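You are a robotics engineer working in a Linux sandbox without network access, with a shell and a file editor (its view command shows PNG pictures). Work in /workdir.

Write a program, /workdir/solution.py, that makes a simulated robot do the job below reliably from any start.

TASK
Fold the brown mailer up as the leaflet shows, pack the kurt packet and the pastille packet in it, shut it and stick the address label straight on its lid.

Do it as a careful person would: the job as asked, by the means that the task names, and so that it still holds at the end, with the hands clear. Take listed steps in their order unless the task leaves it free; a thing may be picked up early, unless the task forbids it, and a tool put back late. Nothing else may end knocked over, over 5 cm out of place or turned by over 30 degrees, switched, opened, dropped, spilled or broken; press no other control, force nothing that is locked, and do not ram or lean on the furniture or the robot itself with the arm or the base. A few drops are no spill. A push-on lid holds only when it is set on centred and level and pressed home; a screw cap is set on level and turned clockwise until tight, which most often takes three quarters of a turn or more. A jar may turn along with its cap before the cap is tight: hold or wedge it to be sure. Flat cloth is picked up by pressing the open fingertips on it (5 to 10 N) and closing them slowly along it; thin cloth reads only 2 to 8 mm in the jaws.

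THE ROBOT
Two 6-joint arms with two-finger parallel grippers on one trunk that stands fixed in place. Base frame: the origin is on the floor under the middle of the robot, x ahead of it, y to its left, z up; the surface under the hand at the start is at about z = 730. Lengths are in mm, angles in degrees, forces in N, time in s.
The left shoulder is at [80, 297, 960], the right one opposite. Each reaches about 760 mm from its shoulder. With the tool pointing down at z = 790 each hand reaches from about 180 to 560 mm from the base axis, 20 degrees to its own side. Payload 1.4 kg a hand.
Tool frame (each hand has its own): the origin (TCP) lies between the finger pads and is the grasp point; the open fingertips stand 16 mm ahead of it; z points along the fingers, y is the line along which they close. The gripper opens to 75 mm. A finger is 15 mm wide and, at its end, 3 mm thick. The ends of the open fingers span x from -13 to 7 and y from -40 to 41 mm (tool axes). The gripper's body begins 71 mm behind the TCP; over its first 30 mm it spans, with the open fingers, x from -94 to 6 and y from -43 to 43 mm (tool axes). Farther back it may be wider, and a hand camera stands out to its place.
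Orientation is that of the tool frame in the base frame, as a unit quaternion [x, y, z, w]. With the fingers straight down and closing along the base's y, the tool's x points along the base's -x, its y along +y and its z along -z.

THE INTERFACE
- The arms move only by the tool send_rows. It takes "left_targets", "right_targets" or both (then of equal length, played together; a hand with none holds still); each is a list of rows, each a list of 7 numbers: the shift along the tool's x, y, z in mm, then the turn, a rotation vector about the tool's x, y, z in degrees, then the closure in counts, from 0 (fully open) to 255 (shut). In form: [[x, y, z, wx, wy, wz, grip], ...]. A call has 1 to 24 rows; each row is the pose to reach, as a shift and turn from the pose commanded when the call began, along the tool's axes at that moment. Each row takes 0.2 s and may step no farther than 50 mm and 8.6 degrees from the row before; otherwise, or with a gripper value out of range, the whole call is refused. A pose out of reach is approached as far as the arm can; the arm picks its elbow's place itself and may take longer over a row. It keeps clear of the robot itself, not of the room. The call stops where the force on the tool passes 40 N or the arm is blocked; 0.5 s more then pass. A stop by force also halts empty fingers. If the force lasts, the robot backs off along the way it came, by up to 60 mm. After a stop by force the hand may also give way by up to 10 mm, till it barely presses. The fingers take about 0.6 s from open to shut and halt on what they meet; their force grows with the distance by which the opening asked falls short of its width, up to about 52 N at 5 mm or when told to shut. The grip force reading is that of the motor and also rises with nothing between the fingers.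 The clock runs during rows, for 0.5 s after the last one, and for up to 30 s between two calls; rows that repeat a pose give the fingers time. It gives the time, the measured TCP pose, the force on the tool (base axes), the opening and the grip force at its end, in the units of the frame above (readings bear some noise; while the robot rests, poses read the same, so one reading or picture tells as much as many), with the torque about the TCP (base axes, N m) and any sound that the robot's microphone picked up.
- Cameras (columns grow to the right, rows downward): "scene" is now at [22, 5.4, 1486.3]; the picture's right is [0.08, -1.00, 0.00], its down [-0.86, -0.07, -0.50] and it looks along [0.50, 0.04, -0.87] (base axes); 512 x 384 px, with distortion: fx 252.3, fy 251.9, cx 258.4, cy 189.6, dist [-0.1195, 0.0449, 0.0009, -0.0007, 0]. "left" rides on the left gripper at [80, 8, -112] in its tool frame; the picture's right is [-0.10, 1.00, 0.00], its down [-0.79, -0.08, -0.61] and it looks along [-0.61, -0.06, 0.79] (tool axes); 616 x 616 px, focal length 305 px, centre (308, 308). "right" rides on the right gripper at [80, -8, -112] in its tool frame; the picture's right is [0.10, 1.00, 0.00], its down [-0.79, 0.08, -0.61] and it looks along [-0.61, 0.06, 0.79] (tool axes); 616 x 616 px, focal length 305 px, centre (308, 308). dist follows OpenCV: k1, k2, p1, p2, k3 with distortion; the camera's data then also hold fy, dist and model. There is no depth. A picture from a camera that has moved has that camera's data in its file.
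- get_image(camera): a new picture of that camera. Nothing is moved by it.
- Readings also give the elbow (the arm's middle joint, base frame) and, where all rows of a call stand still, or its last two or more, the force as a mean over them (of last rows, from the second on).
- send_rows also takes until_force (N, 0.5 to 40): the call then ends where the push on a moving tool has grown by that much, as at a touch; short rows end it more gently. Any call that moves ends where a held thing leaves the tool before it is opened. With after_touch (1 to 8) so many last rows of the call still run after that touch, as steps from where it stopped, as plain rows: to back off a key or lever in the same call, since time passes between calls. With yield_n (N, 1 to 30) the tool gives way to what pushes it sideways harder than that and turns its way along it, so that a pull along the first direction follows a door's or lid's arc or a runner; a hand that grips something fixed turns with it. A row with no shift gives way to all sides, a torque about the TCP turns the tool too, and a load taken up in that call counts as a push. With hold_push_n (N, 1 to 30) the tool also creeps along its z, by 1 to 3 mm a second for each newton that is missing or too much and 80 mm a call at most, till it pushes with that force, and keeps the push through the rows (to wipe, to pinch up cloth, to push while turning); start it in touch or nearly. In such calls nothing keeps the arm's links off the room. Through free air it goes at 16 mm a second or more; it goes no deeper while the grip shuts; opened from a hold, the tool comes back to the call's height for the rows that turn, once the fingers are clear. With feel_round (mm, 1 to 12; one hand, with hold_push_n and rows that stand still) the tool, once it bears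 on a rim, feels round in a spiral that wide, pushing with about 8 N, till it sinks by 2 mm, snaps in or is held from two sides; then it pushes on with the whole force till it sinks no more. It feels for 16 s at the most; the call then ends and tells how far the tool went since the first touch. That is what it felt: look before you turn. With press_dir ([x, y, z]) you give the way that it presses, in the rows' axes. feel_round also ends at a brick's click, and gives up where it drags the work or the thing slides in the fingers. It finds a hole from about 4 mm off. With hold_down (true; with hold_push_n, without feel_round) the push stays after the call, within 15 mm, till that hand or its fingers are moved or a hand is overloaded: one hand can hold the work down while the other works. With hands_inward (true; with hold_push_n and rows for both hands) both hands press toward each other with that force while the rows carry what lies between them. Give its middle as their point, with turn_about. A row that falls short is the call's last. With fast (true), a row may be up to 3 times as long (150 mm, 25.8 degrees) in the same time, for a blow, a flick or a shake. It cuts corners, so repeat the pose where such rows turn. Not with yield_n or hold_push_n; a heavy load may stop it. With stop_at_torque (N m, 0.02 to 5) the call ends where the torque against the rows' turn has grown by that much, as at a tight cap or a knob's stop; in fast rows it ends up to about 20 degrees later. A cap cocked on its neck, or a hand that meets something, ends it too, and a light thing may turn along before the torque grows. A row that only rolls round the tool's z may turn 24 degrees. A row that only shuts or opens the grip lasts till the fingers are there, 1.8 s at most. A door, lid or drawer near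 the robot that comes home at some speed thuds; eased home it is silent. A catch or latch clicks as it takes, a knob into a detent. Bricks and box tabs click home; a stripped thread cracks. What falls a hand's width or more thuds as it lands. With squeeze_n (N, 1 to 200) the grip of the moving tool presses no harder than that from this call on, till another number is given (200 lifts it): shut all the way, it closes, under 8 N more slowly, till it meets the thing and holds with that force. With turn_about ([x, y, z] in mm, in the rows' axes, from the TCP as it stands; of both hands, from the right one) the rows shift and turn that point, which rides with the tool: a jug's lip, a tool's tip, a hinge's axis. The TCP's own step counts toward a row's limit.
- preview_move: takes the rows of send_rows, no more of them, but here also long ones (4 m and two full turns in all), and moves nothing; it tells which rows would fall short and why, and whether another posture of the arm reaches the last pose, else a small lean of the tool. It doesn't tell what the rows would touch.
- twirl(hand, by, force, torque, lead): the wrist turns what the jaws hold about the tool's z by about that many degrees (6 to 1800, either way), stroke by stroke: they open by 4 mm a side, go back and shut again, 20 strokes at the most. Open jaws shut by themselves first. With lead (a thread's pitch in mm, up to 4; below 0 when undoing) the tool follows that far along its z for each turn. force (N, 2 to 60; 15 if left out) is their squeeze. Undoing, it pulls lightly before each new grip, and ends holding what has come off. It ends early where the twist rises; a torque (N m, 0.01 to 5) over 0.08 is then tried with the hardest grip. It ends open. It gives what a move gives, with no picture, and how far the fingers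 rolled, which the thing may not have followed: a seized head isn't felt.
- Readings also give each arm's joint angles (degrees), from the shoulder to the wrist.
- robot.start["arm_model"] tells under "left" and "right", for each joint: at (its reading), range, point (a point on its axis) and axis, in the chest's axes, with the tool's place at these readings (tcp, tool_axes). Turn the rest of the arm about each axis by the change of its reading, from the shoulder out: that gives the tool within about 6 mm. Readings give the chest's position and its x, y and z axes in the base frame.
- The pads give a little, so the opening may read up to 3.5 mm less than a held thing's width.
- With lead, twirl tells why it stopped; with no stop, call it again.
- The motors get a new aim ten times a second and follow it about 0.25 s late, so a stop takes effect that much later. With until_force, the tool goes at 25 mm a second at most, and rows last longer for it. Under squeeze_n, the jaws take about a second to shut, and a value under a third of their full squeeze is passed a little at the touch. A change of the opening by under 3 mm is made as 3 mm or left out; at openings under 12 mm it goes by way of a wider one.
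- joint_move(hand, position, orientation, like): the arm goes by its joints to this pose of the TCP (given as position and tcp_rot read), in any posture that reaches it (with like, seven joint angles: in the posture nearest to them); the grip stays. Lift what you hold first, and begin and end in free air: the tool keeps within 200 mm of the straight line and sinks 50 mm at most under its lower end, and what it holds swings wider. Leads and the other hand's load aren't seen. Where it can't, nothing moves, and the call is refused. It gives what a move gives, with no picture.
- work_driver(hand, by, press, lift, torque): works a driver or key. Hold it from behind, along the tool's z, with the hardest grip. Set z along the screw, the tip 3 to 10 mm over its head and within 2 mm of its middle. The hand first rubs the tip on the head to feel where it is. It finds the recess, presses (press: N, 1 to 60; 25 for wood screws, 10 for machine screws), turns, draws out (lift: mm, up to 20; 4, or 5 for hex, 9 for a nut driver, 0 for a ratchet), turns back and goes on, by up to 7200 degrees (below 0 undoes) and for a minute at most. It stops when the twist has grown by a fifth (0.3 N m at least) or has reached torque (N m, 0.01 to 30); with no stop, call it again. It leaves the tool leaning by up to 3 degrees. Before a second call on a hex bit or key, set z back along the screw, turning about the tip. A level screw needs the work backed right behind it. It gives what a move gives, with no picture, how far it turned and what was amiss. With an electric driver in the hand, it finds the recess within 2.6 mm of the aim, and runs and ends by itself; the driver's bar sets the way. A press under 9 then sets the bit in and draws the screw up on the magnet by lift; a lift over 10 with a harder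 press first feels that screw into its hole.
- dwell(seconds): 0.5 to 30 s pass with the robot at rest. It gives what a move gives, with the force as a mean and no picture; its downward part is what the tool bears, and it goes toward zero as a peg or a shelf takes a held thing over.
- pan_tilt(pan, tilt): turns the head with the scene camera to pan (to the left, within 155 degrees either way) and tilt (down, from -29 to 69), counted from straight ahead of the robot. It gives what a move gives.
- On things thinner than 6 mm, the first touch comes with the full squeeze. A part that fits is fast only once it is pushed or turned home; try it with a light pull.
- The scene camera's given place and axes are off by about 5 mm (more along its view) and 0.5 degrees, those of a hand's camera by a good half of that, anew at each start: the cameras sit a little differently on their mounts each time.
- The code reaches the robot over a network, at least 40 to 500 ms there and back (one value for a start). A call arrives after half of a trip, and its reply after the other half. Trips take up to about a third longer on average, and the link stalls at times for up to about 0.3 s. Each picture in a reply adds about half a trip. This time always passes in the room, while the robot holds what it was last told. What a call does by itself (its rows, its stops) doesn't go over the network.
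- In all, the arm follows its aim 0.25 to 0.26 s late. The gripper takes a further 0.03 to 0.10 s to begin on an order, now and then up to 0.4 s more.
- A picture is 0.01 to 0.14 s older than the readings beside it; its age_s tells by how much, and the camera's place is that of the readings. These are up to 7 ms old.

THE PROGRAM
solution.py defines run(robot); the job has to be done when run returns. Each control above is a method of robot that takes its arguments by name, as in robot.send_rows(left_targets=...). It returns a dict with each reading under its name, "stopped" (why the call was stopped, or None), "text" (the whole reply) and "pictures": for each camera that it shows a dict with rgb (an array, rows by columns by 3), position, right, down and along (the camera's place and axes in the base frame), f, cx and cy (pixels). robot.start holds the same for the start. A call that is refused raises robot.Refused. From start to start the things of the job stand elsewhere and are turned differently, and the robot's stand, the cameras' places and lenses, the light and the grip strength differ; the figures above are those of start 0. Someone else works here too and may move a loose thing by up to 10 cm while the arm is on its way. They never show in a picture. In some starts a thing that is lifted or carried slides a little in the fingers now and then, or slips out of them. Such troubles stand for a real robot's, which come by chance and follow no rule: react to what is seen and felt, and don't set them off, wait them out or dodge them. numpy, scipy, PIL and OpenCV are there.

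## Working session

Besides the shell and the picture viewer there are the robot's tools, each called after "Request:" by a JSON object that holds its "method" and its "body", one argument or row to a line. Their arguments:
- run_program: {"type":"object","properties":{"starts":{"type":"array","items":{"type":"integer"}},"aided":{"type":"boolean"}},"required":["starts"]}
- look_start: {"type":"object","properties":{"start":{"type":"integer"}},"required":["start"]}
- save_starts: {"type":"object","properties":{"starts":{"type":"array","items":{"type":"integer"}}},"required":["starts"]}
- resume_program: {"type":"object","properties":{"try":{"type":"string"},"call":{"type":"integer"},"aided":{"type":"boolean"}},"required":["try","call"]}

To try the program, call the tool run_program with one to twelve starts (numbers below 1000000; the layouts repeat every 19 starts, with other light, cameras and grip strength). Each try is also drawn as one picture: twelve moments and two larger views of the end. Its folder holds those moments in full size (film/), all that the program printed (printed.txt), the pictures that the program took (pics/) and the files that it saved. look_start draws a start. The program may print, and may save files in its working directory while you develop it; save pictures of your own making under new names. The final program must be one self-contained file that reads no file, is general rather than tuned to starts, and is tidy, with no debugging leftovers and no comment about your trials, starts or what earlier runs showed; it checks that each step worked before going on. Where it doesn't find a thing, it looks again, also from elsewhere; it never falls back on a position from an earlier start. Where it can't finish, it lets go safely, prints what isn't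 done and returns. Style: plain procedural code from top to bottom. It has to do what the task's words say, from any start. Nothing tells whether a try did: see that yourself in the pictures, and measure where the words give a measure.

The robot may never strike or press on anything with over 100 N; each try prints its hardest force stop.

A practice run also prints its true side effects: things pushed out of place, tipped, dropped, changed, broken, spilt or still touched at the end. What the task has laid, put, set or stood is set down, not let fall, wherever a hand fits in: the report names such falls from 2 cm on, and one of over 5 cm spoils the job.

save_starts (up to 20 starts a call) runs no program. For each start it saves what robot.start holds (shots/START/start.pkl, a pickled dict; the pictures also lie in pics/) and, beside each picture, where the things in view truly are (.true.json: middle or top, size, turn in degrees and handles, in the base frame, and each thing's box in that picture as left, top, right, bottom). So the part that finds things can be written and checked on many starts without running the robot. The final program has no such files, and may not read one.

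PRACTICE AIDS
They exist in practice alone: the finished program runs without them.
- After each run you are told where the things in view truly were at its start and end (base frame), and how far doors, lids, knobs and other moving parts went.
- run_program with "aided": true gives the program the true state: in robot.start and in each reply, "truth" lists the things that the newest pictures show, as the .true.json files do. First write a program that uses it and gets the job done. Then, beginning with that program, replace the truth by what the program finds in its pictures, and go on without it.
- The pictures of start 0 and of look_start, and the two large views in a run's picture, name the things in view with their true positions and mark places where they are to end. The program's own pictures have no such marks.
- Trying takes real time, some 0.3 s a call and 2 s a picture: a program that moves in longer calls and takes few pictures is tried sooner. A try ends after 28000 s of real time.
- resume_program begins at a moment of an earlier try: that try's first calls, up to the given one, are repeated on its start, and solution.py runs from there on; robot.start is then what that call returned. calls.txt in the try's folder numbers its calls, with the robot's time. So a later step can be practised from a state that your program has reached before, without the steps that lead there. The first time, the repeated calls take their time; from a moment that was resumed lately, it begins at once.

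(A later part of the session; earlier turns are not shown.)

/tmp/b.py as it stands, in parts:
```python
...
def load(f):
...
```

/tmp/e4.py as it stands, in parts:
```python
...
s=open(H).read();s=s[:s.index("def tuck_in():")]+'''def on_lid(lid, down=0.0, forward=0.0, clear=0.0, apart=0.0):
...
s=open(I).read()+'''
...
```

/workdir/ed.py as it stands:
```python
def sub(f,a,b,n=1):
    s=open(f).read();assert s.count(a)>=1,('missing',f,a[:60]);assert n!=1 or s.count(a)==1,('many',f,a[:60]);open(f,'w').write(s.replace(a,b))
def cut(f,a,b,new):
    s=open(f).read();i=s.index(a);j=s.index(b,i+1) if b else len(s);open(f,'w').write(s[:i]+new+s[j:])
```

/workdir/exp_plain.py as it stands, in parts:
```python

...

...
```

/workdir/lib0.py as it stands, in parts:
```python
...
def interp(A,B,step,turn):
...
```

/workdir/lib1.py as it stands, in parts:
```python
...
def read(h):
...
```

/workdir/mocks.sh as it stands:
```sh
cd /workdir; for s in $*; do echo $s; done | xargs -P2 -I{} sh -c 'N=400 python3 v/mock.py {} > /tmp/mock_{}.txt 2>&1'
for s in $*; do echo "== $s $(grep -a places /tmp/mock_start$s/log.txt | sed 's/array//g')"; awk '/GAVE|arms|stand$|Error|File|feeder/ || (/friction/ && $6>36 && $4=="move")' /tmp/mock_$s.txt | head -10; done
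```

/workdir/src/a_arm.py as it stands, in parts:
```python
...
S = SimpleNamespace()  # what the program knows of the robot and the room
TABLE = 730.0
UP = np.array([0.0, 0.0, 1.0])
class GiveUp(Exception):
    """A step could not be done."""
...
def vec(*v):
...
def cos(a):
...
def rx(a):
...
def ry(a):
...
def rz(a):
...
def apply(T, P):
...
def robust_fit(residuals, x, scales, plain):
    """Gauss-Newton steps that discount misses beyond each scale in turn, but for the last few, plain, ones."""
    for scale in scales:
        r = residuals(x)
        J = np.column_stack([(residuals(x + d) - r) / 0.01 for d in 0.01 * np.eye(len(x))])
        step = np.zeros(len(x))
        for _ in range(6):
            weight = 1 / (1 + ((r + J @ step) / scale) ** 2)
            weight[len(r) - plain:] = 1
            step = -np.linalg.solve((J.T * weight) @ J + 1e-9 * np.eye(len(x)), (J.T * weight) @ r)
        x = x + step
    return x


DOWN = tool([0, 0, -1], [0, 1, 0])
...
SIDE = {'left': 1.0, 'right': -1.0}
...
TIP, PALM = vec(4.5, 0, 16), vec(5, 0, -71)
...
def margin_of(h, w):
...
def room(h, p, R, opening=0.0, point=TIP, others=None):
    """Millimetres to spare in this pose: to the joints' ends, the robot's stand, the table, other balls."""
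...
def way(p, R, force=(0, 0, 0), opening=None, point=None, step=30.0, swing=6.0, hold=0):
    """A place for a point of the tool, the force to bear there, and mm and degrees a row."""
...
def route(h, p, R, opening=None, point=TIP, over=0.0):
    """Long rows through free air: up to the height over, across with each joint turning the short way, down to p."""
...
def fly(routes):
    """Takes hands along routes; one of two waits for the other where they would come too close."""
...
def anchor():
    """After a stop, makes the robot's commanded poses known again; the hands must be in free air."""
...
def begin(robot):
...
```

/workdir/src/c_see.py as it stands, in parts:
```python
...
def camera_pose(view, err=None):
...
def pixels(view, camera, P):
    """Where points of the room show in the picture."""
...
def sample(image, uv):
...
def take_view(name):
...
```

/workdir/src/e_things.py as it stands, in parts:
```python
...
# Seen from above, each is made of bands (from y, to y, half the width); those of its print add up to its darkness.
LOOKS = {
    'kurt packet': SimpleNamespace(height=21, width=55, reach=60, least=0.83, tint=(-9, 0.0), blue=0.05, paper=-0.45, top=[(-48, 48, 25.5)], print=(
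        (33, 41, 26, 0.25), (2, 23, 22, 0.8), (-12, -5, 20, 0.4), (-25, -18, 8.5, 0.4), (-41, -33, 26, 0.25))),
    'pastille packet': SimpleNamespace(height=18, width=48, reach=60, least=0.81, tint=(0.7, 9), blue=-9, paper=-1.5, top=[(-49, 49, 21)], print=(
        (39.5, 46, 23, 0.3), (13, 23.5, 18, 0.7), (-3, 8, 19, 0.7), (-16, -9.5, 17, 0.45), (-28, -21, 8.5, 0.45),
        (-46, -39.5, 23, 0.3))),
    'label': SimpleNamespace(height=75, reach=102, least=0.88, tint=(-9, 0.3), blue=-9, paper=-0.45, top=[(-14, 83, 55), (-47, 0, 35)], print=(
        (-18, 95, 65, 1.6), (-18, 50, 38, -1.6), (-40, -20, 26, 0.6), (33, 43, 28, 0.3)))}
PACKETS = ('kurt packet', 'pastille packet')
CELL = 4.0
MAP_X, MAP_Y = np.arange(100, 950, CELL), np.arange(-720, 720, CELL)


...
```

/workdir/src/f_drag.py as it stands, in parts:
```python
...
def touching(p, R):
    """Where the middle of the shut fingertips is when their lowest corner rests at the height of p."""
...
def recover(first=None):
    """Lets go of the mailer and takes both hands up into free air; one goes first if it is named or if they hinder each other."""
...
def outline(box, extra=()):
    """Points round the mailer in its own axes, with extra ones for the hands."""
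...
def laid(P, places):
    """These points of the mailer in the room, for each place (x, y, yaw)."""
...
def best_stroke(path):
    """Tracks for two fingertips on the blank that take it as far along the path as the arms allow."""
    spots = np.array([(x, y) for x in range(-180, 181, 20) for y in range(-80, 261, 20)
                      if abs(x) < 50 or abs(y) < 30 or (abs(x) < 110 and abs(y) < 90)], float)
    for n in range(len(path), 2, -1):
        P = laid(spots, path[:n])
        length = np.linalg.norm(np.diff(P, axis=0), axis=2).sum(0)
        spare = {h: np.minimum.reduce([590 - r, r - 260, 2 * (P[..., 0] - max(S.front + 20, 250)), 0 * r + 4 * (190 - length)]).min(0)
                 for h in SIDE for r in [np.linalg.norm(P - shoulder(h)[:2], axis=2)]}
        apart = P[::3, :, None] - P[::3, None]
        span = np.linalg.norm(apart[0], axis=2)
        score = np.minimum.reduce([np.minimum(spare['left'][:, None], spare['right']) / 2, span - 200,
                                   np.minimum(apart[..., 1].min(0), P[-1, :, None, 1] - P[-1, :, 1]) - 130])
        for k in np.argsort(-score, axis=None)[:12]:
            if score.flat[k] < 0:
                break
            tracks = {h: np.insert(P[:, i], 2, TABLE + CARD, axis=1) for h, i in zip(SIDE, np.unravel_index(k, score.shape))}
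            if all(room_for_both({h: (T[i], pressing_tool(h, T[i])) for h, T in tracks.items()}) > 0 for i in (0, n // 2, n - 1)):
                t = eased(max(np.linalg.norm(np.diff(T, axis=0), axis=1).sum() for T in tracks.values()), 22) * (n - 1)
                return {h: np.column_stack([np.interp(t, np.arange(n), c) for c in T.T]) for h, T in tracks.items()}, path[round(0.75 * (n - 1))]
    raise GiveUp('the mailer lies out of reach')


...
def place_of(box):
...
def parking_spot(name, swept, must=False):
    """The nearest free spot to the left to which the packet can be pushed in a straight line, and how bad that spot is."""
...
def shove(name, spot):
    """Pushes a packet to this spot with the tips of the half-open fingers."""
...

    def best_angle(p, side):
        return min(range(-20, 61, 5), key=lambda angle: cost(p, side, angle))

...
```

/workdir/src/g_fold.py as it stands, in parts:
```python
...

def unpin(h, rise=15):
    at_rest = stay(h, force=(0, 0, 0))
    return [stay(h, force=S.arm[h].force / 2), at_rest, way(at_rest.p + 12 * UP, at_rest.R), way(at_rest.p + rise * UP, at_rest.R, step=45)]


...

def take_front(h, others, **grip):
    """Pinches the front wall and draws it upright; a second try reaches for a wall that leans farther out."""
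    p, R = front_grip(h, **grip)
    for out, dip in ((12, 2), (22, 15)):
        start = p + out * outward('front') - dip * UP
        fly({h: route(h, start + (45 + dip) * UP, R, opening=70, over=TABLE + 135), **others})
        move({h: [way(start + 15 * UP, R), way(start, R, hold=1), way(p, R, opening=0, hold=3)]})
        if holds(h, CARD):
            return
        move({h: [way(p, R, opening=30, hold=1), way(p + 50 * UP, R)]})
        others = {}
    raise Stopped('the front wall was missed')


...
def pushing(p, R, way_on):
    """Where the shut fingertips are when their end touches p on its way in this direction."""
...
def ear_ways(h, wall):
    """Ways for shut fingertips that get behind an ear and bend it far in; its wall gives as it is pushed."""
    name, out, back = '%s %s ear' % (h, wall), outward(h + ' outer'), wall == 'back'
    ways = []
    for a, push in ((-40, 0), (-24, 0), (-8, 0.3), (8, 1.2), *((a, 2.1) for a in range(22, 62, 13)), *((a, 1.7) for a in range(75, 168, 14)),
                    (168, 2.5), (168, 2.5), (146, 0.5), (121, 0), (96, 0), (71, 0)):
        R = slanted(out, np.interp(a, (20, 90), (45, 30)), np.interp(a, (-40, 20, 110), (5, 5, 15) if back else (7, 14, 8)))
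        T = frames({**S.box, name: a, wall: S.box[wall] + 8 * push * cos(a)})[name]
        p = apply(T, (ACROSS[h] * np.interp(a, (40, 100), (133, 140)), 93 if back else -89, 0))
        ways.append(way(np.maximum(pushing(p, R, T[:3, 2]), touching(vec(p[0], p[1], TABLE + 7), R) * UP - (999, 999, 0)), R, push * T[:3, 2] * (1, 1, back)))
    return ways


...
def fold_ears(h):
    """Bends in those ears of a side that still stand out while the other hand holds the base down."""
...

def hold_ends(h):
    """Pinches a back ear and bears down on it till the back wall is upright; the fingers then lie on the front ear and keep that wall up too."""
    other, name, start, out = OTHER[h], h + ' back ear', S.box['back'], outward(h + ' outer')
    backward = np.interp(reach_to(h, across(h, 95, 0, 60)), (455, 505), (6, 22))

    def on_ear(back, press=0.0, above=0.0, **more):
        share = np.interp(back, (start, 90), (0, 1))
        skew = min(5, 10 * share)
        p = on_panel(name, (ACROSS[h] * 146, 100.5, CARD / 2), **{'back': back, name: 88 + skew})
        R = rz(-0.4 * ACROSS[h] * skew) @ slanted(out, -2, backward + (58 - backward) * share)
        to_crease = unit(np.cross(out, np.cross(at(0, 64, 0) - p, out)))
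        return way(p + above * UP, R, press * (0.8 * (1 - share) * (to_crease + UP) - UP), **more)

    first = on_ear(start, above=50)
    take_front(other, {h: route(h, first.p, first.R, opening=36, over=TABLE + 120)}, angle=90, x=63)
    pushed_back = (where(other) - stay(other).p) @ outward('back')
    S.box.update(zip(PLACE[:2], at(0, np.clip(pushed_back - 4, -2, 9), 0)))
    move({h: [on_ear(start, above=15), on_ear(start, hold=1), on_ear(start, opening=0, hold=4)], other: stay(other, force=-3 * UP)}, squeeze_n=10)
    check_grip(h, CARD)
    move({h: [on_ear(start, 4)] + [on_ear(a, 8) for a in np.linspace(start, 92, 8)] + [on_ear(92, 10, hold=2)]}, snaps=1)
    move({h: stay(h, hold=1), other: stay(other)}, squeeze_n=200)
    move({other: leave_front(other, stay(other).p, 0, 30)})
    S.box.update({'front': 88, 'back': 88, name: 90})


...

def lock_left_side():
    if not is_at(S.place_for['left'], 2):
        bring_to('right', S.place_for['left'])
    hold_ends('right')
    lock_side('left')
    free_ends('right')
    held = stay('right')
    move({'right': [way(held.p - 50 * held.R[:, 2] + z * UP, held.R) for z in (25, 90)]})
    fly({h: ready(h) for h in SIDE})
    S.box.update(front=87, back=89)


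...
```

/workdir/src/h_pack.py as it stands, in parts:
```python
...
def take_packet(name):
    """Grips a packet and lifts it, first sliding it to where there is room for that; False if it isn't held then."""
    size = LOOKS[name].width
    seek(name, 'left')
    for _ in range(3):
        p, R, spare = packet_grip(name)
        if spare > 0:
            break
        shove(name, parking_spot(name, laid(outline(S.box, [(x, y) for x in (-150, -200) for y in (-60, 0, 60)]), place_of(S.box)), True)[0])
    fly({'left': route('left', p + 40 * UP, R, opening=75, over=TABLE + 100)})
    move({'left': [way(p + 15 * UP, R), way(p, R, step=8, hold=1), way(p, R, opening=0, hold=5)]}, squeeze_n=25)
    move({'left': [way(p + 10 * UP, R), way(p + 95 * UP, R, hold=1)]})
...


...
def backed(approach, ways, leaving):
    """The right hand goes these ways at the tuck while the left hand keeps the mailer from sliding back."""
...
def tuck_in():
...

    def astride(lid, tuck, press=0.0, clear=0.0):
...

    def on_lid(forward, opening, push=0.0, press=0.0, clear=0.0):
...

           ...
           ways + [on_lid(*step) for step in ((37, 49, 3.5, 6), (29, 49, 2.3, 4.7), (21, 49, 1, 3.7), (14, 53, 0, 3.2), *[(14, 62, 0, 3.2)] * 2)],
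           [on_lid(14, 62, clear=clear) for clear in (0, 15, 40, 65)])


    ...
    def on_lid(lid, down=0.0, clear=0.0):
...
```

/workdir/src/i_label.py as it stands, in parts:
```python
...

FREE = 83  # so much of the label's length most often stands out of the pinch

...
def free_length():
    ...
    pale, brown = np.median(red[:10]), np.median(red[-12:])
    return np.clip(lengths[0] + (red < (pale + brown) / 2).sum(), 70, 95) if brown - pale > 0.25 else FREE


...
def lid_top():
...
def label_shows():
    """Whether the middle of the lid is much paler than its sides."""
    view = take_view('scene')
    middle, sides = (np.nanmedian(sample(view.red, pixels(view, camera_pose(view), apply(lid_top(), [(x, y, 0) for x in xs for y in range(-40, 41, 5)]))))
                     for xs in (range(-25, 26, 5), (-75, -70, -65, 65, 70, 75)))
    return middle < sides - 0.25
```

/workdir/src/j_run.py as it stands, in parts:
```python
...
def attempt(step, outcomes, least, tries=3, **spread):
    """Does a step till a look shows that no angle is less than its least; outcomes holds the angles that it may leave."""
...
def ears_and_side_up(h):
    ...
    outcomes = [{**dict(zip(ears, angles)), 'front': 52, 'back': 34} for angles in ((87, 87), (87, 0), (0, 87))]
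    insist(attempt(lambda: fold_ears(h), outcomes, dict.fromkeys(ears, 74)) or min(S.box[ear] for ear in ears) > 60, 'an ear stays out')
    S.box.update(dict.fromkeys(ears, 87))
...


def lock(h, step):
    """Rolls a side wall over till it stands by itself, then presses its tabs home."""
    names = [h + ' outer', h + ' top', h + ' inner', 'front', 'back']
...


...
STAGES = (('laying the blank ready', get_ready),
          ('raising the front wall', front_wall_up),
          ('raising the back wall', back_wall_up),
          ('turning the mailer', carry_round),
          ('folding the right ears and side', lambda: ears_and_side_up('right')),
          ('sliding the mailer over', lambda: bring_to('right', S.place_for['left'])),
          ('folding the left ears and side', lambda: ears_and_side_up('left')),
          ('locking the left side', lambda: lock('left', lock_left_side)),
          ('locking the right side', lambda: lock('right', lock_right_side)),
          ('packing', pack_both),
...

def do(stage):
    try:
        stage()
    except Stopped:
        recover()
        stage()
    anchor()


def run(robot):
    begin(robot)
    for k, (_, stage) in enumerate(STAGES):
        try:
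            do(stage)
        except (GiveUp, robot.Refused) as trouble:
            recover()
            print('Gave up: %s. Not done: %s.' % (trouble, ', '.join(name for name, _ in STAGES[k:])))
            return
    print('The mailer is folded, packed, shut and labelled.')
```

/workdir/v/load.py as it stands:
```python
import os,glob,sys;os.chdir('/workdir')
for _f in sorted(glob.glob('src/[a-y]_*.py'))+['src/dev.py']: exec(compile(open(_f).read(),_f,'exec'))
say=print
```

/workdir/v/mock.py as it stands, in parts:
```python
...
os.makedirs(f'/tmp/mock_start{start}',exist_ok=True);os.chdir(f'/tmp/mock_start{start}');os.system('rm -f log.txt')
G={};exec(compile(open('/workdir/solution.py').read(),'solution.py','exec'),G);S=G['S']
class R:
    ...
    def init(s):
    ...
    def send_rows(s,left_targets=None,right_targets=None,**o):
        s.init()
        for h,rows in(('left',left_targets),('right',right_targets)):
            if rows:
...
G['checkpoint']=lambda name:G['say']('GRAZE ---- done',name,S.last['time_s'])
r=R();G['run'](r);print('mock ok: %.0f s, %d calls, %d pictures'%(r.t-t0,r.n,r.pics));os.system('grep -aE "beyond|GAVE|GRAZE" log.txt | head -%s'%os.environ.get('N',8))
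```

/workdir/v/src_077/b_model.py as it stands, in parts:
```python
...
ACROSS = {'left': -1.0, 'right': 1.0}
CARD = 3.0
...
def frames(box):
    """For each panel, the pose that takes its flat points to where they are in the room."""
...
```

```bash
cd /workdir; grep -n "easing" v/src_07[456]/g_fold.py; sed -n 1,14p v/src_076/j_run.py | head -5; grep -n "def fold_ears" -A16 src/g_fold.py
```

```text
v/src_074/g_fold.py:3:# ---------------------------------------------------------------- creasing
v/src_074/g_fold.py:363:    easing = np.interp(np.arange(-len(ways), 0), (-15, -12), (0, 1)) * ease
v/src_074/g_fold.py:364:    others = [way(held.p + 6 * e * UP, held.R, held.force * (1 - e) - 0.8 * (w.force @ out) * out) for e, w in zip(easing, ways)]
v/src_075/g_fold.py:3:# ---------------------------------------------------------------- creasing
v/src_075/g_fold.py:363:    easing = np.interp(np.arange(-len(ways), 0), (-15, -12, -5, -2), (0, 1, 1, 0.3)) * ease
v/src_075/g_fold.py:364:    others = [way(held.p + 6 * e * UP, held.R, held.force * (1 - e) - 0.8 * (w.force @ out) * out) for e, w in zip(easing, ways)]
v/src_076/g_fold.py:3:# ---------------------------------------------------------------- creasing
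v/src_076/g_fold.py:373:    easing = np.interp(np.arange(-len(ways), 0), (-15, -12, -5, -2), (0, 1, 1, 0.3)) * ease
v/src_076/g_fold.py:374:    others = [way(held.p + 6 * e * UP, held.R, held.force * (1 - e) - 0.8 * (w.force @ out) * out) for e, w in zip(easing, ways)]


# ---------------------------------------------------------------- the job

def attempt(step, outcomes, least, tries=3, **spread):
275:def fold_ears(h):
276-    """Bends in those ears of a side that still stand out while the other hand holds the base down."""
277-    other, out = OTHER[h], outward(h + ' outer')
278-    held, holding = across(h, 15, CARD), slanted(-out, 25, 12)
279-    for k, wall in enumerate(wall for wall in ('front', 'back') if S.box['%s %s ear' % (h, wall)] < 74):
280-        ways = ear_ways(h, wall)
281-        first, R, aside = ways[0].p, ways[0].R, 45 * out + 12 * outward(wall)
282-        routes = {h: route(h, first + aside + 25 * UP, R, opening=0, over=TABLE + 120)}
283-        fly(routes if k else {**routes, other: route(other, held + 24 * UP, holding, opening=0, over=TABLE + 120)})
284-        ways = ([way(first + aside + 4 * UP, R, hold=1), way(first + aside - 25 * out + 2 * UP, R)] + ways
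285-                + [way(ways[-1].p + 60 * UP + 15 * out, ways[-1].R)])
286-        move({h: ways} if k else {h: ways, other: pin(held, holding, 14)})
287-    move({other: unpin(other, 100)})
288-    fly({side: ready(side) for side in SIDE})
289-
290-
291-def side_edge(h):
```

```bash
cd /workdir; cat > /tmp/fix.py <<'E'
from ed import *
A,C,D,E_,F,G,H,I,J=['src/%s.py'%n for n in 'a_arm c_see d_calib e_things f_drag g_fold h_pack i_label j_run'.split()]
sub(G,"""        p = apply(T, (ACROSS[h] * np.interp(a, (40, 100), (133, 140)), 93 if back else -89, 0))
""","""        p = apply(T, (ACROSS[h] * np.interp(a, (40, 100), (133, 140)), 93 if back else -89, 0))
        p += back * 49 * (1 - cos(min(a, 0))) * out  # deeper under a flat ear, the slanting fingers would jam like a wedge
""")
sub(G,"def hold_ends(h):","def hold_ends(h, angle, load):")
sub(G,"[on_ear(a, 8) for a in np.linspace(start, 92, 8)] + [on_ear(92, 10, hold=2)]","[on_ear(a, 0.8 * load) for a in np.linspace(start, angle, 8)] + [on_ear(angle, load, hold=2)]")
sub(G,"def lock_left_side():\n","""def lock_left_side(angle=92, load=10):
    \"\"\"Rolls the left side over while the right hand holds the end walls up, at this angle and with this load.\"\"\"
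""")
sub(G,"hold_ends('right')","hold_ends('right', angle, load)")
sub(J,"""def lock(h, step):
    \"\"\"Rolls a side wall over till it stands by itself, then presses its tabs home.\"\"\"""","""def lock(h, tries):
    \"\"\"Rolls a side wall over, by one try after another, till it stands by itself; then presses its tabs home.\"\"\"""")
sub(J,"""    for _ in range(6):
        before, again""","""    for step in tries:
        before, again""")
sub(J,"lock('left', lock_left_side)","lock('left', [lock_left_side, lambda: lock_left_side(87, 8)] * 3)")
sub(J,"lock('right', lock_right_side)","lock('right', [lock_right_side] * 6)")
sub(J,"attempt(lambda: fold_ears(h), outcomes, dict.fromkeys(ears, 74))","attempt(lambda: fold_ears(h), outcomes, dict.fromkeys(ears, 74), 5)")
sub(I,"FREE = 83  # so much of the label's length most often stands out of the pinch","FREE = 83  # mm of the label's length that are meant to stand out of the pinch")
sub(I,"return np.clip(lengths[0] + (red < (pale + brown) / 2).sum(), 70, 95) if","return np.clip(lengths[0] - 5 + (red < (pale + brown) / 2).sum(), 68, 92) if")
E
PYTHONPATH=. python3 /tmp/fix.py; grep -h "  free" runs/077_start*/log.txt | cut -c1-60; cat /tmp/l3.py | head -30
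```

```text
  free 0.18917605 0.8491237 94 [423.9  41.6 877.3] [0.2 0.2 
  free 0.3229407 1.0264215 76 [424.   45.1 878.7] [0.3 0.4 0
  free 0.31805837 0.97211754 91 [421.6  46.5 879.5] [0.3 0.3
  free 0.18626179 0.88159174 82 [422.3  43.2 873.1] [0.2 0.2
  free 0.21173725 0.8675438 84 [423.2  43.8 877.8] [0.2 0.2 
  free 0.2371834 0.8805746 92 [424.1  44.  875.3] [0.3 0.2 0
  free 0.23089221 0.8697292 88 [424.3  40.8 875.9] [0.2 0.2 
  free 0.17091832 0.89601725 92 [422.2  44.8 878.5] [0.2 0.1
  free 0.22103092 0.8878888 78 [425.   44.  879.3] [0.2 0.2 
  free 0.24958074 0.91638577 84 [424.8  42.3 876.5] [0.3 0.2
exec(open('/workdir/v/load.py').read())
from PIL import Image
import sys
ims=[]
for d in sys.argv[1:]:
    try: V,S.err,S.mount,S.box,tr,_=pickle.load(open('runs/%s/lab_end.pkl'%d,'rb'))
    except FileNotFoundError: continue
    v=V[-1];soft=v.rgb.astype(np.float32)+4;red=np.log(soft[...,0]/soft[...,2])
    xs,ys=np.arange(-115,115.1,.5),np.arange(85,-85.1,-.5);P=on_panel('base',np.stack([*np.meshgrid(xs,ys),np.full((len(ys),len(xs)),65.)],-1).reshape(-1,3)).reshape(len(ys),len(xs),3)
    uv=pixels(v,camera_pose(v),P);R=sample(red,uv);im=np.stack([sample(soft[...,k],uv) for k in range(3)],-1).clip(0,255).astype(np.uint8)
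    b=np.median(R[abs(ys)<40][:,(abs(xs)>60)&(abs(xs)<78)]);p=np.median(R[abs(ys)<30][:,abs(xs)<20]);t=np.median(R[ys>76])
    m=(R<(b+p)/2)&(abs(ys)<63)[:,None]&(abs(xs)<70)[None]
    n,l,st,c=cv2.connectedComponentsWithStats(m.astype(np.uint8));k=l[len(ys)//2,len(xs)//2] or 1+st[1:,4].argmax()
    (cx,cy),(w,h),a=cv2.minAreaRect(np.argwhere(l==k)[:,::-1].astype(np.float32))
    col=np.median(R[:,(abs(xs)>55)&(abs(xs)<78)],axis=1);back=ys[np.argmax(col>(b+t)/2)]
    row=np.median(R[(ys>30)&(ys<55)],axis=0);on=xs[row>(b+t)/2]
    print(d,'label x %.1f y %.1f (lid middle 1.7) size %.0fx%.0f yaw %.1f'%(xs[0]+cx/2-(on[0]+on[-1])/2,ys[0]-cy/2-(back-64),w/2,h/2,(a+45)%90-45))
    ims.append(cv2.resize(im,(300,222)))
ims+=[0*ims[0]]*(-len(ims)%5)
Image.fromarray(np.vstack([np.hstack(ims[i:i+5]) for i in range(0,len(ims),5)])).save('/tmp/lab.png')
```

```bash
cd /workdir; cat > /tmp/fix2.py <<'E'
from ed import *
J='src/j_run.py'
cut(J,'def do(stage):',None,'''def do(stage):
    """Begins a stage anew where the robot stopped in it."""
    for _ in range(3):
        try:
            stage()
            return anchor()
        except Stopped:
            recover()
    raise GiveUp('an arm keeps meeting something')


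def run(robot):
    begin(robot)
    for k, (name, stage) in enumerate(STAGES):
        try:
            do(stage)
        except (GiveUp, robot.Refused, ValueError) as trouble:
            print('Gave up: %s. Not done: %s.' % (trouble, ', '.join(rest_name for rest_name, _ in STAGES[k:])))
            recover()
            return
        print('%.0f s, done: %s' % (S.last['time_s'], name))
    print('The mailer is folded, packed, shut and labelled.')
''')
sub(J,"', '.join(rest_name for rest_name, _ in STAGES[k:])","', '.join(undone for undone, _ in STAGES[k:])")
E
PYTHONPATH=. python3 /tmp/fix2.py; cat src/[a-y]_*.py > /tmp/final.py; wc /tmp/final.py; awk 'length>140' /tmp/final.py | wc -l; awk 'length>140 {print FILENAME":"FNR": "length}' src/[a-j]_*.py | tr '\n' ' '; python3 -m pyflakes /tmp/final.py 2>&1 | head; grep -c stopped runs/077_start316/calls.txt; grep stopped runs/077_start316/calls.txt | head -3
```

```text
  2303  15968 114195 /tmp/final.py
42
src/d_calib.py:142: 156 src/e_things.py:7: 148 src/e_things.py:9: 146 src/e_things.py:12: 143 src/e_things.py:40: 146 src/f_drag.py:59: 189 src/f_drag.py:158: 145 src/f_drag.py:200: 160 src/f_drag.py:288: 159 src/g_fold.py:8: 147 src/g_fold.py:120: 146 src/g_fold.py:123: 144 src/g_fold.py:161: 147 src/g_fold.py:177: 152 src/g_fold.py:196: 145 src/g_fold.py:261: 141 src/g_fold.py:267: 158 src/g_fold.py:300: 143 src/g_fold.py:317: 145 src/g_fold.py:333: 146 src/g_fold.py:365: 155 src/g_fold.py:367: 143 src/g_fold.py:368: 165 src/g_fold.py:388: 149 src/h_pack.py:8: 149 src/h_pack.py:27: 141 src/h_pack.py:35: 141 src/h_pack.py:39: 167 src/h_pack.py:147: 156 src/h_pack.py:159: 145 src/h_pack.py:192: 144 src/h_pack.py:214: 142 src/h_pack.py:223: 152 src/h_pack.py:224: 147 src/h_pack.py:226: 156 src/h_pack.py:227: 146 src/h_pack.py:255: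 146 src/i_label.py:24: 165 src/i_label.py:35: 150 src/i_label.py:79: 142 src/i_label.py:110: 154 src/j_run.py:70: 158 
python3.13: No module named pyflakes
0
```

```bash
cd /workdir; cat > /tmp/unused.py <<'E'
import ast,re,builtins
s=open('/tmp/final.py').read();t=ast.parse(s)
defs=[n.name for n in t.body if isinstance(n,(ast.FunctionDef,ast.ClassDef))]
glob=[x.id for n in t.body if isinstance(n,ast.Assign) for tg in n.targets for x in ast.walk(tg) if isinstance(x,ast.Name)]
imps=[(a.asname or a.name) for n in t.body if isinstance(n,(ast.Import,ast.ImportFrom)) for a in n.names]
loads=[x.id for x in ast.walk(t) if isinstance(x,ast.Name) and isinstance(x.ctx,ast.Load)]
print('unused',[d for d in defs+glob+imps if d not in loads]); print('dups',[d for d in set(defs) if defs.count(d)>1])
for f in t.body:
    if isinstance(f,ast.FunctionDef):
        st={x.id for x in ast.walk(f) if isinstance(x,ast.Name) and isinstance(x.ctx,ast.Store)}|{a.arg for x in ast.walk(f) if isinstance(x,ast.arguments) for a in x.args+x.kwonlyargs+[y for y in (x.vararg,x.kwarg) if y]}|{x.name for x in ast.walk(f) if isinstance(x,ast.FunctionDef) and x is not f}|{x.name for x in ast.walk(f) if isinstance(x,ast.ExceptHandler) and x.name}
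        ld={x.id for x in ast.walk(f) if isinstance(x,ast.Name) and isinstance(x.ctx,ast.Load)}
        und=ld-st-set(defs+glob+imps)-set(dir(builtins))
        if und: print('undefined',f.name,und)
        if st-ld-{'_'}: print('unused local',f.name,st-ld-{'_'})
attrs=set(re.findall(r'\bS\.(\w+)',s));print({a:len(re.findall(r'\bS\.'+a+r'\b',s)) for a in attrs})
E
python3 /tmp/unused.py
```

```text
unused ['run']
dups []
{'ends': 2, 'bare': 2, 'clear': 4, 'handled': 6, 'last': 13, 'things': 15, 'place_for': 14, 'arm': 15, 'first_place': 8, 'front': 4, 'unsure': 4, 'mount': 6, 'box': 100, 'overview': 3, 'err': 10, 'clicks': 4, 'rounds': 10, 'robot': 7}
```

```bash
cd /workdir; cat > /tmp/wrap.py <<'E'
import ast,io,tokenize,glob
LIM=140
def wrap_once(src):
    lines=src.split('\n');toks=list(tokenize.generate_tokens(io.StringIO(src).readline))
    stack=[];cands={}
    for i,t in enumerate(toks):
        r,c=t.start
        if t.type==tokenize.OP and t.string in ')]}': stack.pop()
        prev=toks[i-1]
        if stack and prev.end[0]==r and c>prev.end[1] and (prev.string==',' or t.string in('for','if','+','*','and','or')) and t.type!=tokenize.COMMENT:
            br,bc=stack[-1];cands.setdefault(r,[]).append((len(stack),c,bc+1,t.string,prev.string))
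        if t.type==tokenize.OP and t.string in '([{': stack.append(t.start)
    for r,l in enumerate(lines,1):
        if len(l)>LIM and r in cands:
            ok=[(d*30+abs(c-100)/4+(0 if s=='for' else 6 if p==',' else 10)+ind/8,c,ind) for d,c,ind,s,p in cands[r] if c<=LIM and ind+len(l)-c<=LIM and c-ind>8]
            if ok:
                _,c,ind=min(ok);lines[r-1]=l[:c].rstrip()+'\n'+' '*ind+l[c:];return '\n'.join(lines)
for f in sorted(glob.glob('src/[a-j]_*.py')):
    s0=s=open(f).read()
    while (n:=wrap_once(s)): s=n
    assert ast.dump(ast.parse(s))==ast.dump(ast.parse(s0));open(f,'w').write(s)
E
rm -rf /tmp/before; cp -r src /tmp/before; python3 /tmp/wrap.py; diff -r /tmp/before src | grep '^>' | cut -c3-; awk 'length>140 {print FILENAME":"FNR": "$0}' src/[a-j]_*.py
```

```text
    return [(p + next((z for z in range(0, 70, 5) if gap_to_things(balls(h, joints_for(h, p + z * UP, R), 75)) > 16 + lift), 70) * UP, R)
            for p, R in poses]
    'kurt packet': SimpleNamespace(height=21, width=55, reach=60, least=0.83, tint=(-9, 0.0), blue=0.05,
                                   paper=-0.45, top=[(-48, 48, 25.5)], print=(
    'pastille packet': SimpleNamespace(height=18, width=48, reach=60, least=0.81, tint=(0.7, 9),
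                                       blue=-9, paper=-1.5, top=[(-49, 49, 21)], print=(
    'label': SimpleNamespace(height=75, reach=102, least=0.88, tint=(-9, 0.3), blue=-9, paper=-0.45,
                             top=[(-14, 83, 55), (-47, 0, 35)], print=(
    red, light = (from_above(view, image - bare, z, xs, ys).astype(np.float32)
                  for image, bare in zip((view.red, view.light), table_colour(view)))
        ways[h] += [way(P[-1], last, ways[h][-1].force, hold=1), way(P[-1], last, -load / 3 * UP),
                    way(P[-1], last), way(P[-1] + 15 * UP, last), way(P[-1] + 95 * UP, last, step=45, hold=2)]
                return {h: np.column_stack([np.interp(t, np.arange(n), c) for c in T.T])
                        for h, T in tracks.items()}, path[round(0.75 * (n - 1))]
    S.place_for['ears'] = best_place(np.vstack([walled, np.minimum(hand, (262, 400)), (250, 110)]),
                                     np.minimum(S.place_for['right'], (460, 100, 0)), (8, 30, 0))
        return abs(angle) + sum(3 * max(0, 12 - room('left', tip + z * UP, R, 44)) + 3
                                * max(0, 18 - margin_of('left', way(tip + z * UP, R))) for z in (0, 70))
    return [way(p + z * UP, R) for z in (10, 4, 0)] + [way(p, R, -press * UP)
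                                                       for press in (2, (2 * load + 6) / 5, (4 * load + 2) / 5, load, load)]
    fly({'left': route('left', on_panel('lid', (0, 215, 30)), holding, opening=0, over=TABLE + 130),
         'right': beside('right', 'front', edge, 10)})
    move({'left': unpin('left', 25)
          + [way(at(0, 205, 90), holding, step=20), way(at(30, 8, 60), holding, step=45), way(at(30, 8, 25), holding)]
    ways = [on_tuck(a, push=1.8, pull=np.interp(a, (45, 70), (3.5, 0)))
            for a in np.r_[start['back'] + 2, np.arange(start['back'] + 6, 98, 7), 98]]
    fly({'left': [way(at(0, 320, 170), stay('left').R, opening=0, step=45), way(at(0, 300, 70), R, step=45, swing=14),
                  way(at(0, 220, 30), R, step=45)],
    return apply(frames(box)['front'],
                 (x * ACROSS[h], -104, CARD / 2)), rz(box['yaw']) @ rx(85 - angle) @ rz(90 - 90 * SIDE[h]) @ ry(-23) @ DOWN
    for a, push in ((-40, 0), (-24, 0), (-8, 0.3), (8, 1.2), *((a, 2.1) for a in range(22, 62, 13)),
                    *((a, 1.7) for a in range(75, 168, 14)),
        ways.append(way(np.maximum(pushing(p, R, T[:3, 2]), touching(vec(p[0], p[1], TABLE + 7), R) * UP - (999, 999, 0)),
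                        R, push * T[:3, 2] * (1, 1, back)))
    for a, push in ((14, 1), (22, 1.7), *((a, 2) for a in range(32, 93, 10)), (98, 2), (98, 2),
                    (85, 1), (70, 0.3), (55, 0), (40, 0), (28, 0)):
    move({h: [on_ear(start, above=15), on_ear(start, hold=1), on_ear(start, opening=0, hold=4)], other: stay(other, force=-3 * UP)},
         squeeze_n=10)
                 (92, 20, 4.4, 1.6), (92, 32, 5, 3), (92, 44, 4.6, 4.1), (92, 56, 3.7, 4.6),
                 (92, 68, 2.8, 4.4), *[(91, 80, 2, 4.2)] * 4, (91, 92, 1.7, 4)]
        steps = [(wall, min(bent, 104), push, 0, 14)
                 for wall, push in ((35, 0), (50, 0.5), (62, 1.5), (74, 2.3), (84, 2.8), (91, 3), (91, 3))]
    steps += [(90, 104, 1.4, 4.5), (90, 116, 1.2, 5.8), (90, 126, 1, 7), (90, 134, 1, 7.5),
              (90, 142, 1, 7.5), (90, 150, 1, 7), (90, 162, 1.2, 5), (90, 174, 1.5, 3)]
        borne = go({h: [pressing(press) for press in (4, 9, 13, 16, hardest)]
                    + [pressing(hardest, backward) for backward in (53, 55, 55)]}, snaps=2)
    near = np.vstack([laid(outline(S.box), place_of(S.box)),
                      laid(np.mgrid[-25:26:25, -50:51:20].reshape(2, -1).T, np.r_[other.top[:2], other.yaw])])
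        shove(name, parking_spot(name, laid(outline(S.box, [(x, y) for x in (-150, -200) for y in (-60, 0, 60)]), place_of(S.box)),
                                 True)[0])
    move({'left': [way(at(x, -12, 60), R, step=15), way(p + along(0, -12, 9), R, step=15),
                   way(p + 6 * UP, R, step=5), way(p, R, step=3), way(p, R, -3 * UP, hold=1)]})
            for tuck, lid, down in ((0, 47, 2), (0, 53, 2.5), (-1, 59, 3), (-2, 64, 3), (-3, 68, 3),
                                    (-3, 68, 3), (0, 61, 1.5), (2, 53, 0.7), (3, 47, 0.3))]
    return way(pushing(at(-2 * clear, 68 + min(0.7 * clear, 14), 48 + 0.8 * clear), R, along(0, -1, 0)),
               R, push * along(0, -1, -0.4), point=TIP)
        return way(on_panel('tuck', (3, 308, 0), lid=lid, tuck=tuck) - clear * normal, R, push * normal,
                   point=(-9 - 0.81 * back, 0, 16 - back))
        return way(front + closing * opening / 2, R, push * T['tuck'][:3, 2] + press * T['lid'][:3, 2],
                   opening=opening, point=TIP, swing=8.3)
    ways += [astride(lid, tuck, press)
             for lid, tuck, press in ((high, 114, 2), *[(high, 118, 2.3)] * 2, (54, 118, 2.6), (57, 118, 2.9), (60, 118, 3.2),
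                                                                (63, 117, 3.8), (66, 116, 4.8),
                                      (69, 114, 6), (72, 112, 7), *[(74, 111, 7.5)] * 3)]
    backed([way(first.p - gap * first.R[:, 2], first.R, opening=first.opening, point=TIP) for gap in (45, 30, 15, 5, 0)]
           + [astride(lid_rests, tuck_rests)],
           ways + [on_lid(*step)
                   for step in ((37, 49, 3.5, 6), (29, 49, 2.3, 4.7), (21, 49, 1, 3.7), (14, 53, 0, 3.2), *[(14, 62, 0, 3.2)] * 2)],
    move({'left': [on_lid(start, 1), on_lid(start + 2, 4)]
          + [on_lid(*step) for step in ((78, 7), (82, 9), (86, 10), (90, 11), *[(90, 13)] * 4)]})
    return [on_label(T, grip, -35 + 0.5 * s, 3 + 0.87 * s, np.interp(s, (0, 40), (grip.slope, 60)))
            for s in (6, 16, 26, 36, 46, 58, 70, 82, 96, 112, 130, 130, 130)]
        spare = min(map(spare_for, scoop(T, grip)[::3] + peel(T, grip)[::4]
                        + [on_label(lid, grip, -36, 4, 32, 10), on_label(lid, grip, -5, 70, 50)]))
    move({'right': [swung_down(37, above) for above in (32, 20, 10, 5, 2, 2)],
          'left': [way(apply(lid, (-60, 40, 60)), pressing, opening=0)]})
    middle, sides = (np.nanmedian(sample(view.red, pixels(view, camera_pose(view),
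                                                          apply(lid_top(), [(x, y, 0) for x in xs for y in range(-40, 41, 5)]))))
    insist(attempt(lambda: (fold_wings(), draw_lid_down()), outcomes, dict(zip(names, (70, 70, 28))), x=8, y=8, yaw=4),
           'the wings are not between the walls')
src/g_fold.py:326:     """Pinches a back ear and bears down on it till the back wall is upright; the fingers then lie on the front ear and keep that wall up too."""
src/h_pack.py:37:     """Sets the held packet down on the mailer's floor, against the back wall to leave room for the tuck; False if it was lost on the way."""
```

```bash
cd /workdir; cat > /tmp/fix3.py <<'E'
from ed import *
A,C,D,E_,F,G,H,I,J=['src/%s.py'%n for n in 'a_arm c_see d_calib e_things f_drag g_fold h_pack i_label j_run'.split()]
cut(E_,"LOOKS = {","PACKETS = (","""LOOKS = {
    'kurt packet': SimpleNamespace(
        height=21, width=55, reach=60, least=0.83, tint=(-9, 0.0), blue=0.05, paper=-0.45, top=[(-48, 48, 25.5)],
        print=((33, 41, 26, 0.25), (2, 23, 22, 0.8), (-12, -5, 20, 0.4), (-25, -18, 8.5, 0.4), (-41, -33, 26, 0.25))),
    'pastille packet': SimpleNamespace(
        height=18, width=48, reach=60, least=0.81, tint=(0.7, 9), blue=-9, paper=-1.5, top=[(-49, 49, 21)],
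        print=((39.5, 46, 23, 0.3), (13, 23.5, 18, 0.7), (-3, 8, 19, 0.7), (-16, -9.5, 17, 0.45), (-28, -21, 8.5, 0.45),
               (-46, -39.5, 23, 0.3))),
    'label': SimpleNamespace(
        height=75, reach=102, least=0.88, tint=(-9, 0.3), blue=-9, paper=-0.45, top=[(-14, 83, 55), (-47, 0, 35)],
        print=((-18, 95, 65, 1.6), (-18, 50, 38, -1.6), (-40, -20, 26, 0.6), (33, 43, 28, 0.3)))}
""")
cut(F,"        return abs(angle) + sum(3 * max(0, 12","\n    def best_angle","""        return abs(angle) + 3 * sum(max(0, 12 - room('left', above, R, 44)) + max(0, 18 - margin_of('left', way(above, R)))
                                    for above in (tip, tip + 70 * UP))
""")
cut(F,"                return {h: np.column_stack([np.interp(t","    raise GiveUp('the mailer lies out","""                tracks = {h: np.column_stack([np.interp(t, np.arange(n), c) for c in T.T]) for h, T in tracks.items()}
                return tracks, path[round(0.75 * (n - 1))]
""")
cut(G,"    return [way(p + z * UP, R) for z in (10, 4, 0)] + [way(p, R, -press","\n\ndef unpin(","""    presses = (2, (2 * load + 6) / 5, (4 * load + 2) / 5, load, load)
    return [way(p + z * UP, R) for z in (10, 4, 0)] + [way(p, R, -press * UP) for press in presses]
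""")
cut(G,"    return apply(frames(box)['front'],\n","\n\ndef take_front(","""    R = rz(box['yaw']) @ rx(85 - angle) @ rz(90 - 90 * SIDE[h]) @ ry(-23) @ DOWN
    return apply(frames(box)['front'], (x * ACROSS[h], -104, CARD / 2)), R
""")
sub(G,"""*((a, 1.7) for a in range(75, 168, 14)),
                    (168, 2.5), (168, 2.5),""","""*((a, 1.7) for a in range(75, 168, 14)), (168, 2.5), (168, 2.5),""")
cut(G,"        ways.append(way(np.maximum(pushing(p","    return ways\n","""        tip = pushing(p, R, T[:3, 2])
        tip[2] = max(tip[2], touching(vec(0, 0, TABLE + 7), R)[2])
        ways.append(way(tip, R, push * T[:3, 2] * (1, 1, back)))
""")
sub(G,"""(92, 56, 3.7, 4.6),
                 (92, 68, 2.8, 4.4), *[(91""","""(92, 56, 3.7, 4.6), (92, 68, 2.8, 4.4),
                 *[(91""")
sub(G,"""Pinches a back ear and bears down on it till the back wall is upright; the fingers then lie on the front ear and keep that wall up too.""","""Pinches a back ear and bears down till the back wall is upright; lying on the front ear, the fingers keep that wall up too.""")
sub(H,"""Sets the held packet down on the mailer's floor, against the back wall to leave room for the tuck; False if it was lost on the way.""","""Sets the held packet down in the mailer, toward the back to leave room for the tuck; False if it was lost on the way.""")
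cut(H,"        shove(name, parking_spot(name, laid(","    fly({'left': route('left', p + 40","""        taken = laid(outline(S.box, [(x, y) for x in (-150, -200) for y in (-60, 0, 60)]), place_of(S.box))
        shove(name, parking_spot(name, taken, must=True)[0])
""")
cut(H,"    ways += [astride(lid, tuck, press)\n","           [on_lid(14, 62, clear=clear)","""    ways += [astride(*step) for step in ((high, 114, 2), *[(high, 118, 2.3)] * 2, (54, 118, 2.6), (57, 118, 2.9), (60, 118, 3.2),
                                         (63, 117, 3.8), (66, 116, 4.8), (69, 114, 6), (72, 112, 7), *[(74, 111, 7.5)] * 3)]
    ways += [on_lid(*step) for step in ((37, 49, 3.5, 6), (29, 49, 2.3, 4.7), (21, 49, 1, 3.7), (14, 53, 0, 3.2), *[(14, 62, 0, 3.2)] * 2)]
    first = astride(lid_rests, tuck_rests, clear=12)
    approach = [way(first.p - gap * first.R[:, 2], first.R, opening=first.opening, point=TIP) for gap in (45, 30, 15, 5, 0)]
    backed(approach + [astride(lid_rests, tuck_rests)], ways,
""")
sub(H,"""ways,
           [on_lid(14, 62, clear=clear)""","ways, [on_lid(14, 62, clear=clear)")
cut(I,"    view = take_view('scene')\n    middle, sides","    return middle < sides","""    def redness(xs):
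        P = apply(lid_top(), [(x, y, 0) for x in xs for y in range(-40, 41, 5)])
        return np.nanmedian(sample(view.red, pixels(view, camera_pose(view), P)))

    view = take_view('scene')
""")
sub(I,"    return middle < sides - 0.25","    return redness(range(-25, 26, 5)) < redness((-75, -70, -65, 65, 70, 75)) - 0.25")
E
PYTHONPATH=. python3 /tmp/fix3.py; grep -n "def tuck_in" -A32 src/h_pack.py | tail -14; grep -n "def ear_ways" -A16 src/g_fold.py; tail -12 src/i_label.py; awk 'length>140 {print FILENAME":"FNR": "$0}' src/[a-j]_*.py
```

```text
227-
228-    high = np.clip(lid_rests + 12, 45, 52)
229-    ways = [astride(np.interp(a, (tuck_rests, 90), (lid_rests, high)), a, max(0, a - 90) / 12) for a in np.linspace(tuck_rests + 4, 108, 7)]
230-    ways += [astride(*step) for step in ((high, 114, 2), *[(high, 118, 2.3)] * 2, (54, 118, 2.6), (57, 118, 2.9), (60, 118, 3.2),
231-                                         (63, 117, 3.8), (66, 116, 4.8), (69, 114, 6), (72, 112, 7), *[(74, 111, 7.5)] * 3)]
232-    ways += [on_lid(*step) for step in ((37, 49, 3.5, 6), (29, 49, 2.3, 4.7), (21, 49, 1, 3.7), (14, 53, 0, 3.2), *[(14, 62, 0, 3.2)] * 2)]
233-    first = astride(lid_rests, tuck_rests, clear=12)
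234-    approach = [way(first.p - gap * first.R[:, 2], first.R, opening=first.opening, point=TIP) for gap in (45, 30, 15, 5, 0)]
235-    backed(approach + [astride(lid_rests, tuck_rests)], ways, [on_lid(14, 62, clear=clear) for clear in (0, 15, 40, 65)])
236-
237-
238-def lift_lid():
239-    """The fingertips get under both ends of a tuck that has stayed outside and raise the lid for another try."""
240-    def under(h, lid, x, below, lift=0.0):
263:def ear_ways(h, wall):
264-    """Ways for shut fingertips that get behind an ear and bend it far in; its wall gives as it is pushed."""
265-    name, out, back = '%s %s ear' % (h, wall), outward(h + ' outer'), wall == 'back'
266-    ways = []
267-    for a, push in ((-40, 0), (-24, 0), (-8, 0.3), (8, 1.2), *((a, 2.1) for a in range(22, 62, 13)),
268-                    *((a, 1.7) for a in range(75, 168, 14)), (168, 2.5), (168, 2.5), (146, 0.5), (121, 0), (96, 0), (71, 0)):
269-        R = slanted(out, np.interp(a, (20, 90), (45, 30)), np.interp(a, (-40, 20, 110), (5, 5, 15) if back else (7, 14, 8)))
270-        T = frames({**S.box, name: a, wall: S.box[wall] + 8 * push * cos(a)})[name]
271-        p = apply(T, (ACROSS[h] * np.interp(a, (40, 100), (133, 140)), 93 if back else -89, 0))
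272-        p += back * 49 * (1 - cos(min(a, 0))) * out  # deeper under a flat ear, the slanting fingers would jam like a wedge
273-        tip = pushing(p, R, T[:3, 2])
274-        tip[2] = max(tip[2], touching(vec(0, 0, TABLE + 7), R)[2])
275-        ways.append(way(tip, R, push * T[:3, 2] * (1, 1, back)))
276-    return ways
277-
278-
279-def across(h, x, z, y=-10):
def lid_top():
    return pose(at(0, 1.7, 66), rz(S.box['yaw']))


def label_shows():
    """Whether the middle of the lid is much paler than its sides."""
    def redness(xs):
        P = apply(lid_top(), [(x, y, 0) for x in xs for y in range(-40, 41, 5)])
        return np.nanmedian(sample(view.red, pixels(view, camera_pose(view), P)))

    view = take_view('scene')
    return redness(range(-25, 26, 5)) < redness((-75, -70, -65, 65, 70, 75)) - 0.25
```

```bash
cd /workdir; python3 - <<'E'
from ed import *
m='v/mock.py'
sub(m,"G={};exec(compile(open('/workdir/solution.py').read(),'solution.py','exec'),G);S=G['S']","G={};exec(compile(open(os.environ.get('SOL','/workdir/solution.py')).read(),'solution.py','exec'),G);S=G['S'];CALLS=[];G.setdefault('truth',dict)")
sub(m,"        s.init()\n        for h,rows in","        s.init();f=sys._getframe(1)\n        while f.f_code.co_name in('move','go','fly','play'): f=f.f_back\n        CALLS.append((f.f_code.co_name,left_targets,right_targets,o))\n        for h,rows in")
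sub(m,"r=R();G['run'](r);","r=R();G['run'](r);pickle.dump(CALLS,open(os.environ.get('DUMP','/tmp/calls.pkl'),'wb'));")
E
cat src/[a-y]_*.py > /tmp/final.py; python3 /tmp/unused.py; cat v/src_077/[a-y]_*.py v/src_077/dev.py exp_plain.py > /tmp/old.py
(SOL=/tmp/old.py DUMP=/tmp/c_old.pkl OUT="[25,79,65]" N=0 python3 v/mock.py 26 &  SOL=/tmp/final.py DUMP=/tmp/c_new.pkl OUT="[25,79,65]" N=0 python3 v/mock.py 7; wait) 2>&1 | tail -22
cat > /tmp/cmp.py <<'E'
import pickle,numpy as np
a,b=[[c for c in pickle.load(open(f,'rb')) if c[0]!='ease_off'] for f in('/tmp/c_old.pkl','/tmp/c_new.pkl')]
print(len(a),len(b))
for i,(x,y) in enumerate(zip(a,b)):
    d=0
    for k in(1,2):
        if (x[k] is None)!=(y[k] is None) or (x[k] and len(x[k])!=len(y[k])): d=999
        elif x[k]: d=max(d,abs(np.array(x[k])-y[k]).max())
    if d>.05 or x[0]!=y[0] or x[3]!=y[3]: print(i,x[0],y[0],round(d,2))
E
python3 /tmp/cmp.py | head -40
```

```text
unused ['run']
dups []
{'mount': 6, 'arm': 15, 'ends': 2, 'err': 10, 'bare': 2, 'box': 100, 'unsure': 4, 'overview': 3, 'clicks': 4, 'clear': 4, 'handled': 6, 'first_place': 8, 'things': 15, 'front': 4, 'place_for': 14, 'last': 13, 'robot': 7, 'rounds': 10}
grep: log.txt: No such file or directory
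84 s, done: laying the blank ready
125 s, done: raising the front wall
154 s, done: raising the back wall
171 s, done: turning the mailer
215 s, done: folding the right ears and side
229 s, done: sliding the mailer over
272 s, done: folding the left ears and side
324 s, done: locking the left side
372 s, done: locking the right side
414 s, done: packing
441 s, done: folding the wings
659 s, done: folding the tuck and shutting the lid
726 s, done: sticking the label on
730 s, done: the last check
The mailer is folded, packed, shut and labelled.
mock ok: 729 s, 285 calls, 124 pictures
mock ok: 745 s, 302 calls, 124 pictures
285 285
67 fold_ears fold_ears 9.3
68 fold_ears fold_ears 12.56
90 fold_ears fold_ears 9.33
91 fold_ears fold_ears 12.1
111 roll_over roll_over 79.46
112 roll_over roll_over 15.0
117 free_ends free_ends 999
118 lock_left_side lock_left_side 20.78
119 lock_left_side lock_left_side 47.68
```

```bash
cd /workdir; cp /tmp/final.py solution.py; python3 -m py_compile solution.py && cp -r src v/src_078 && cp solution.py v/sol_078.py; grep -nE "open\(|pickle|import " solution.py
```

```text
2:import re
3:from types import SimpleNamespace
5:import cv2
6:import numpy as np
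7:from scipy.ndimage import map_coordinates
8:from scipy.optimize import least_squares
9:from scipy.spatial import cKDTree
10:from scipy.spatial.transform import Rotation as Rot
```

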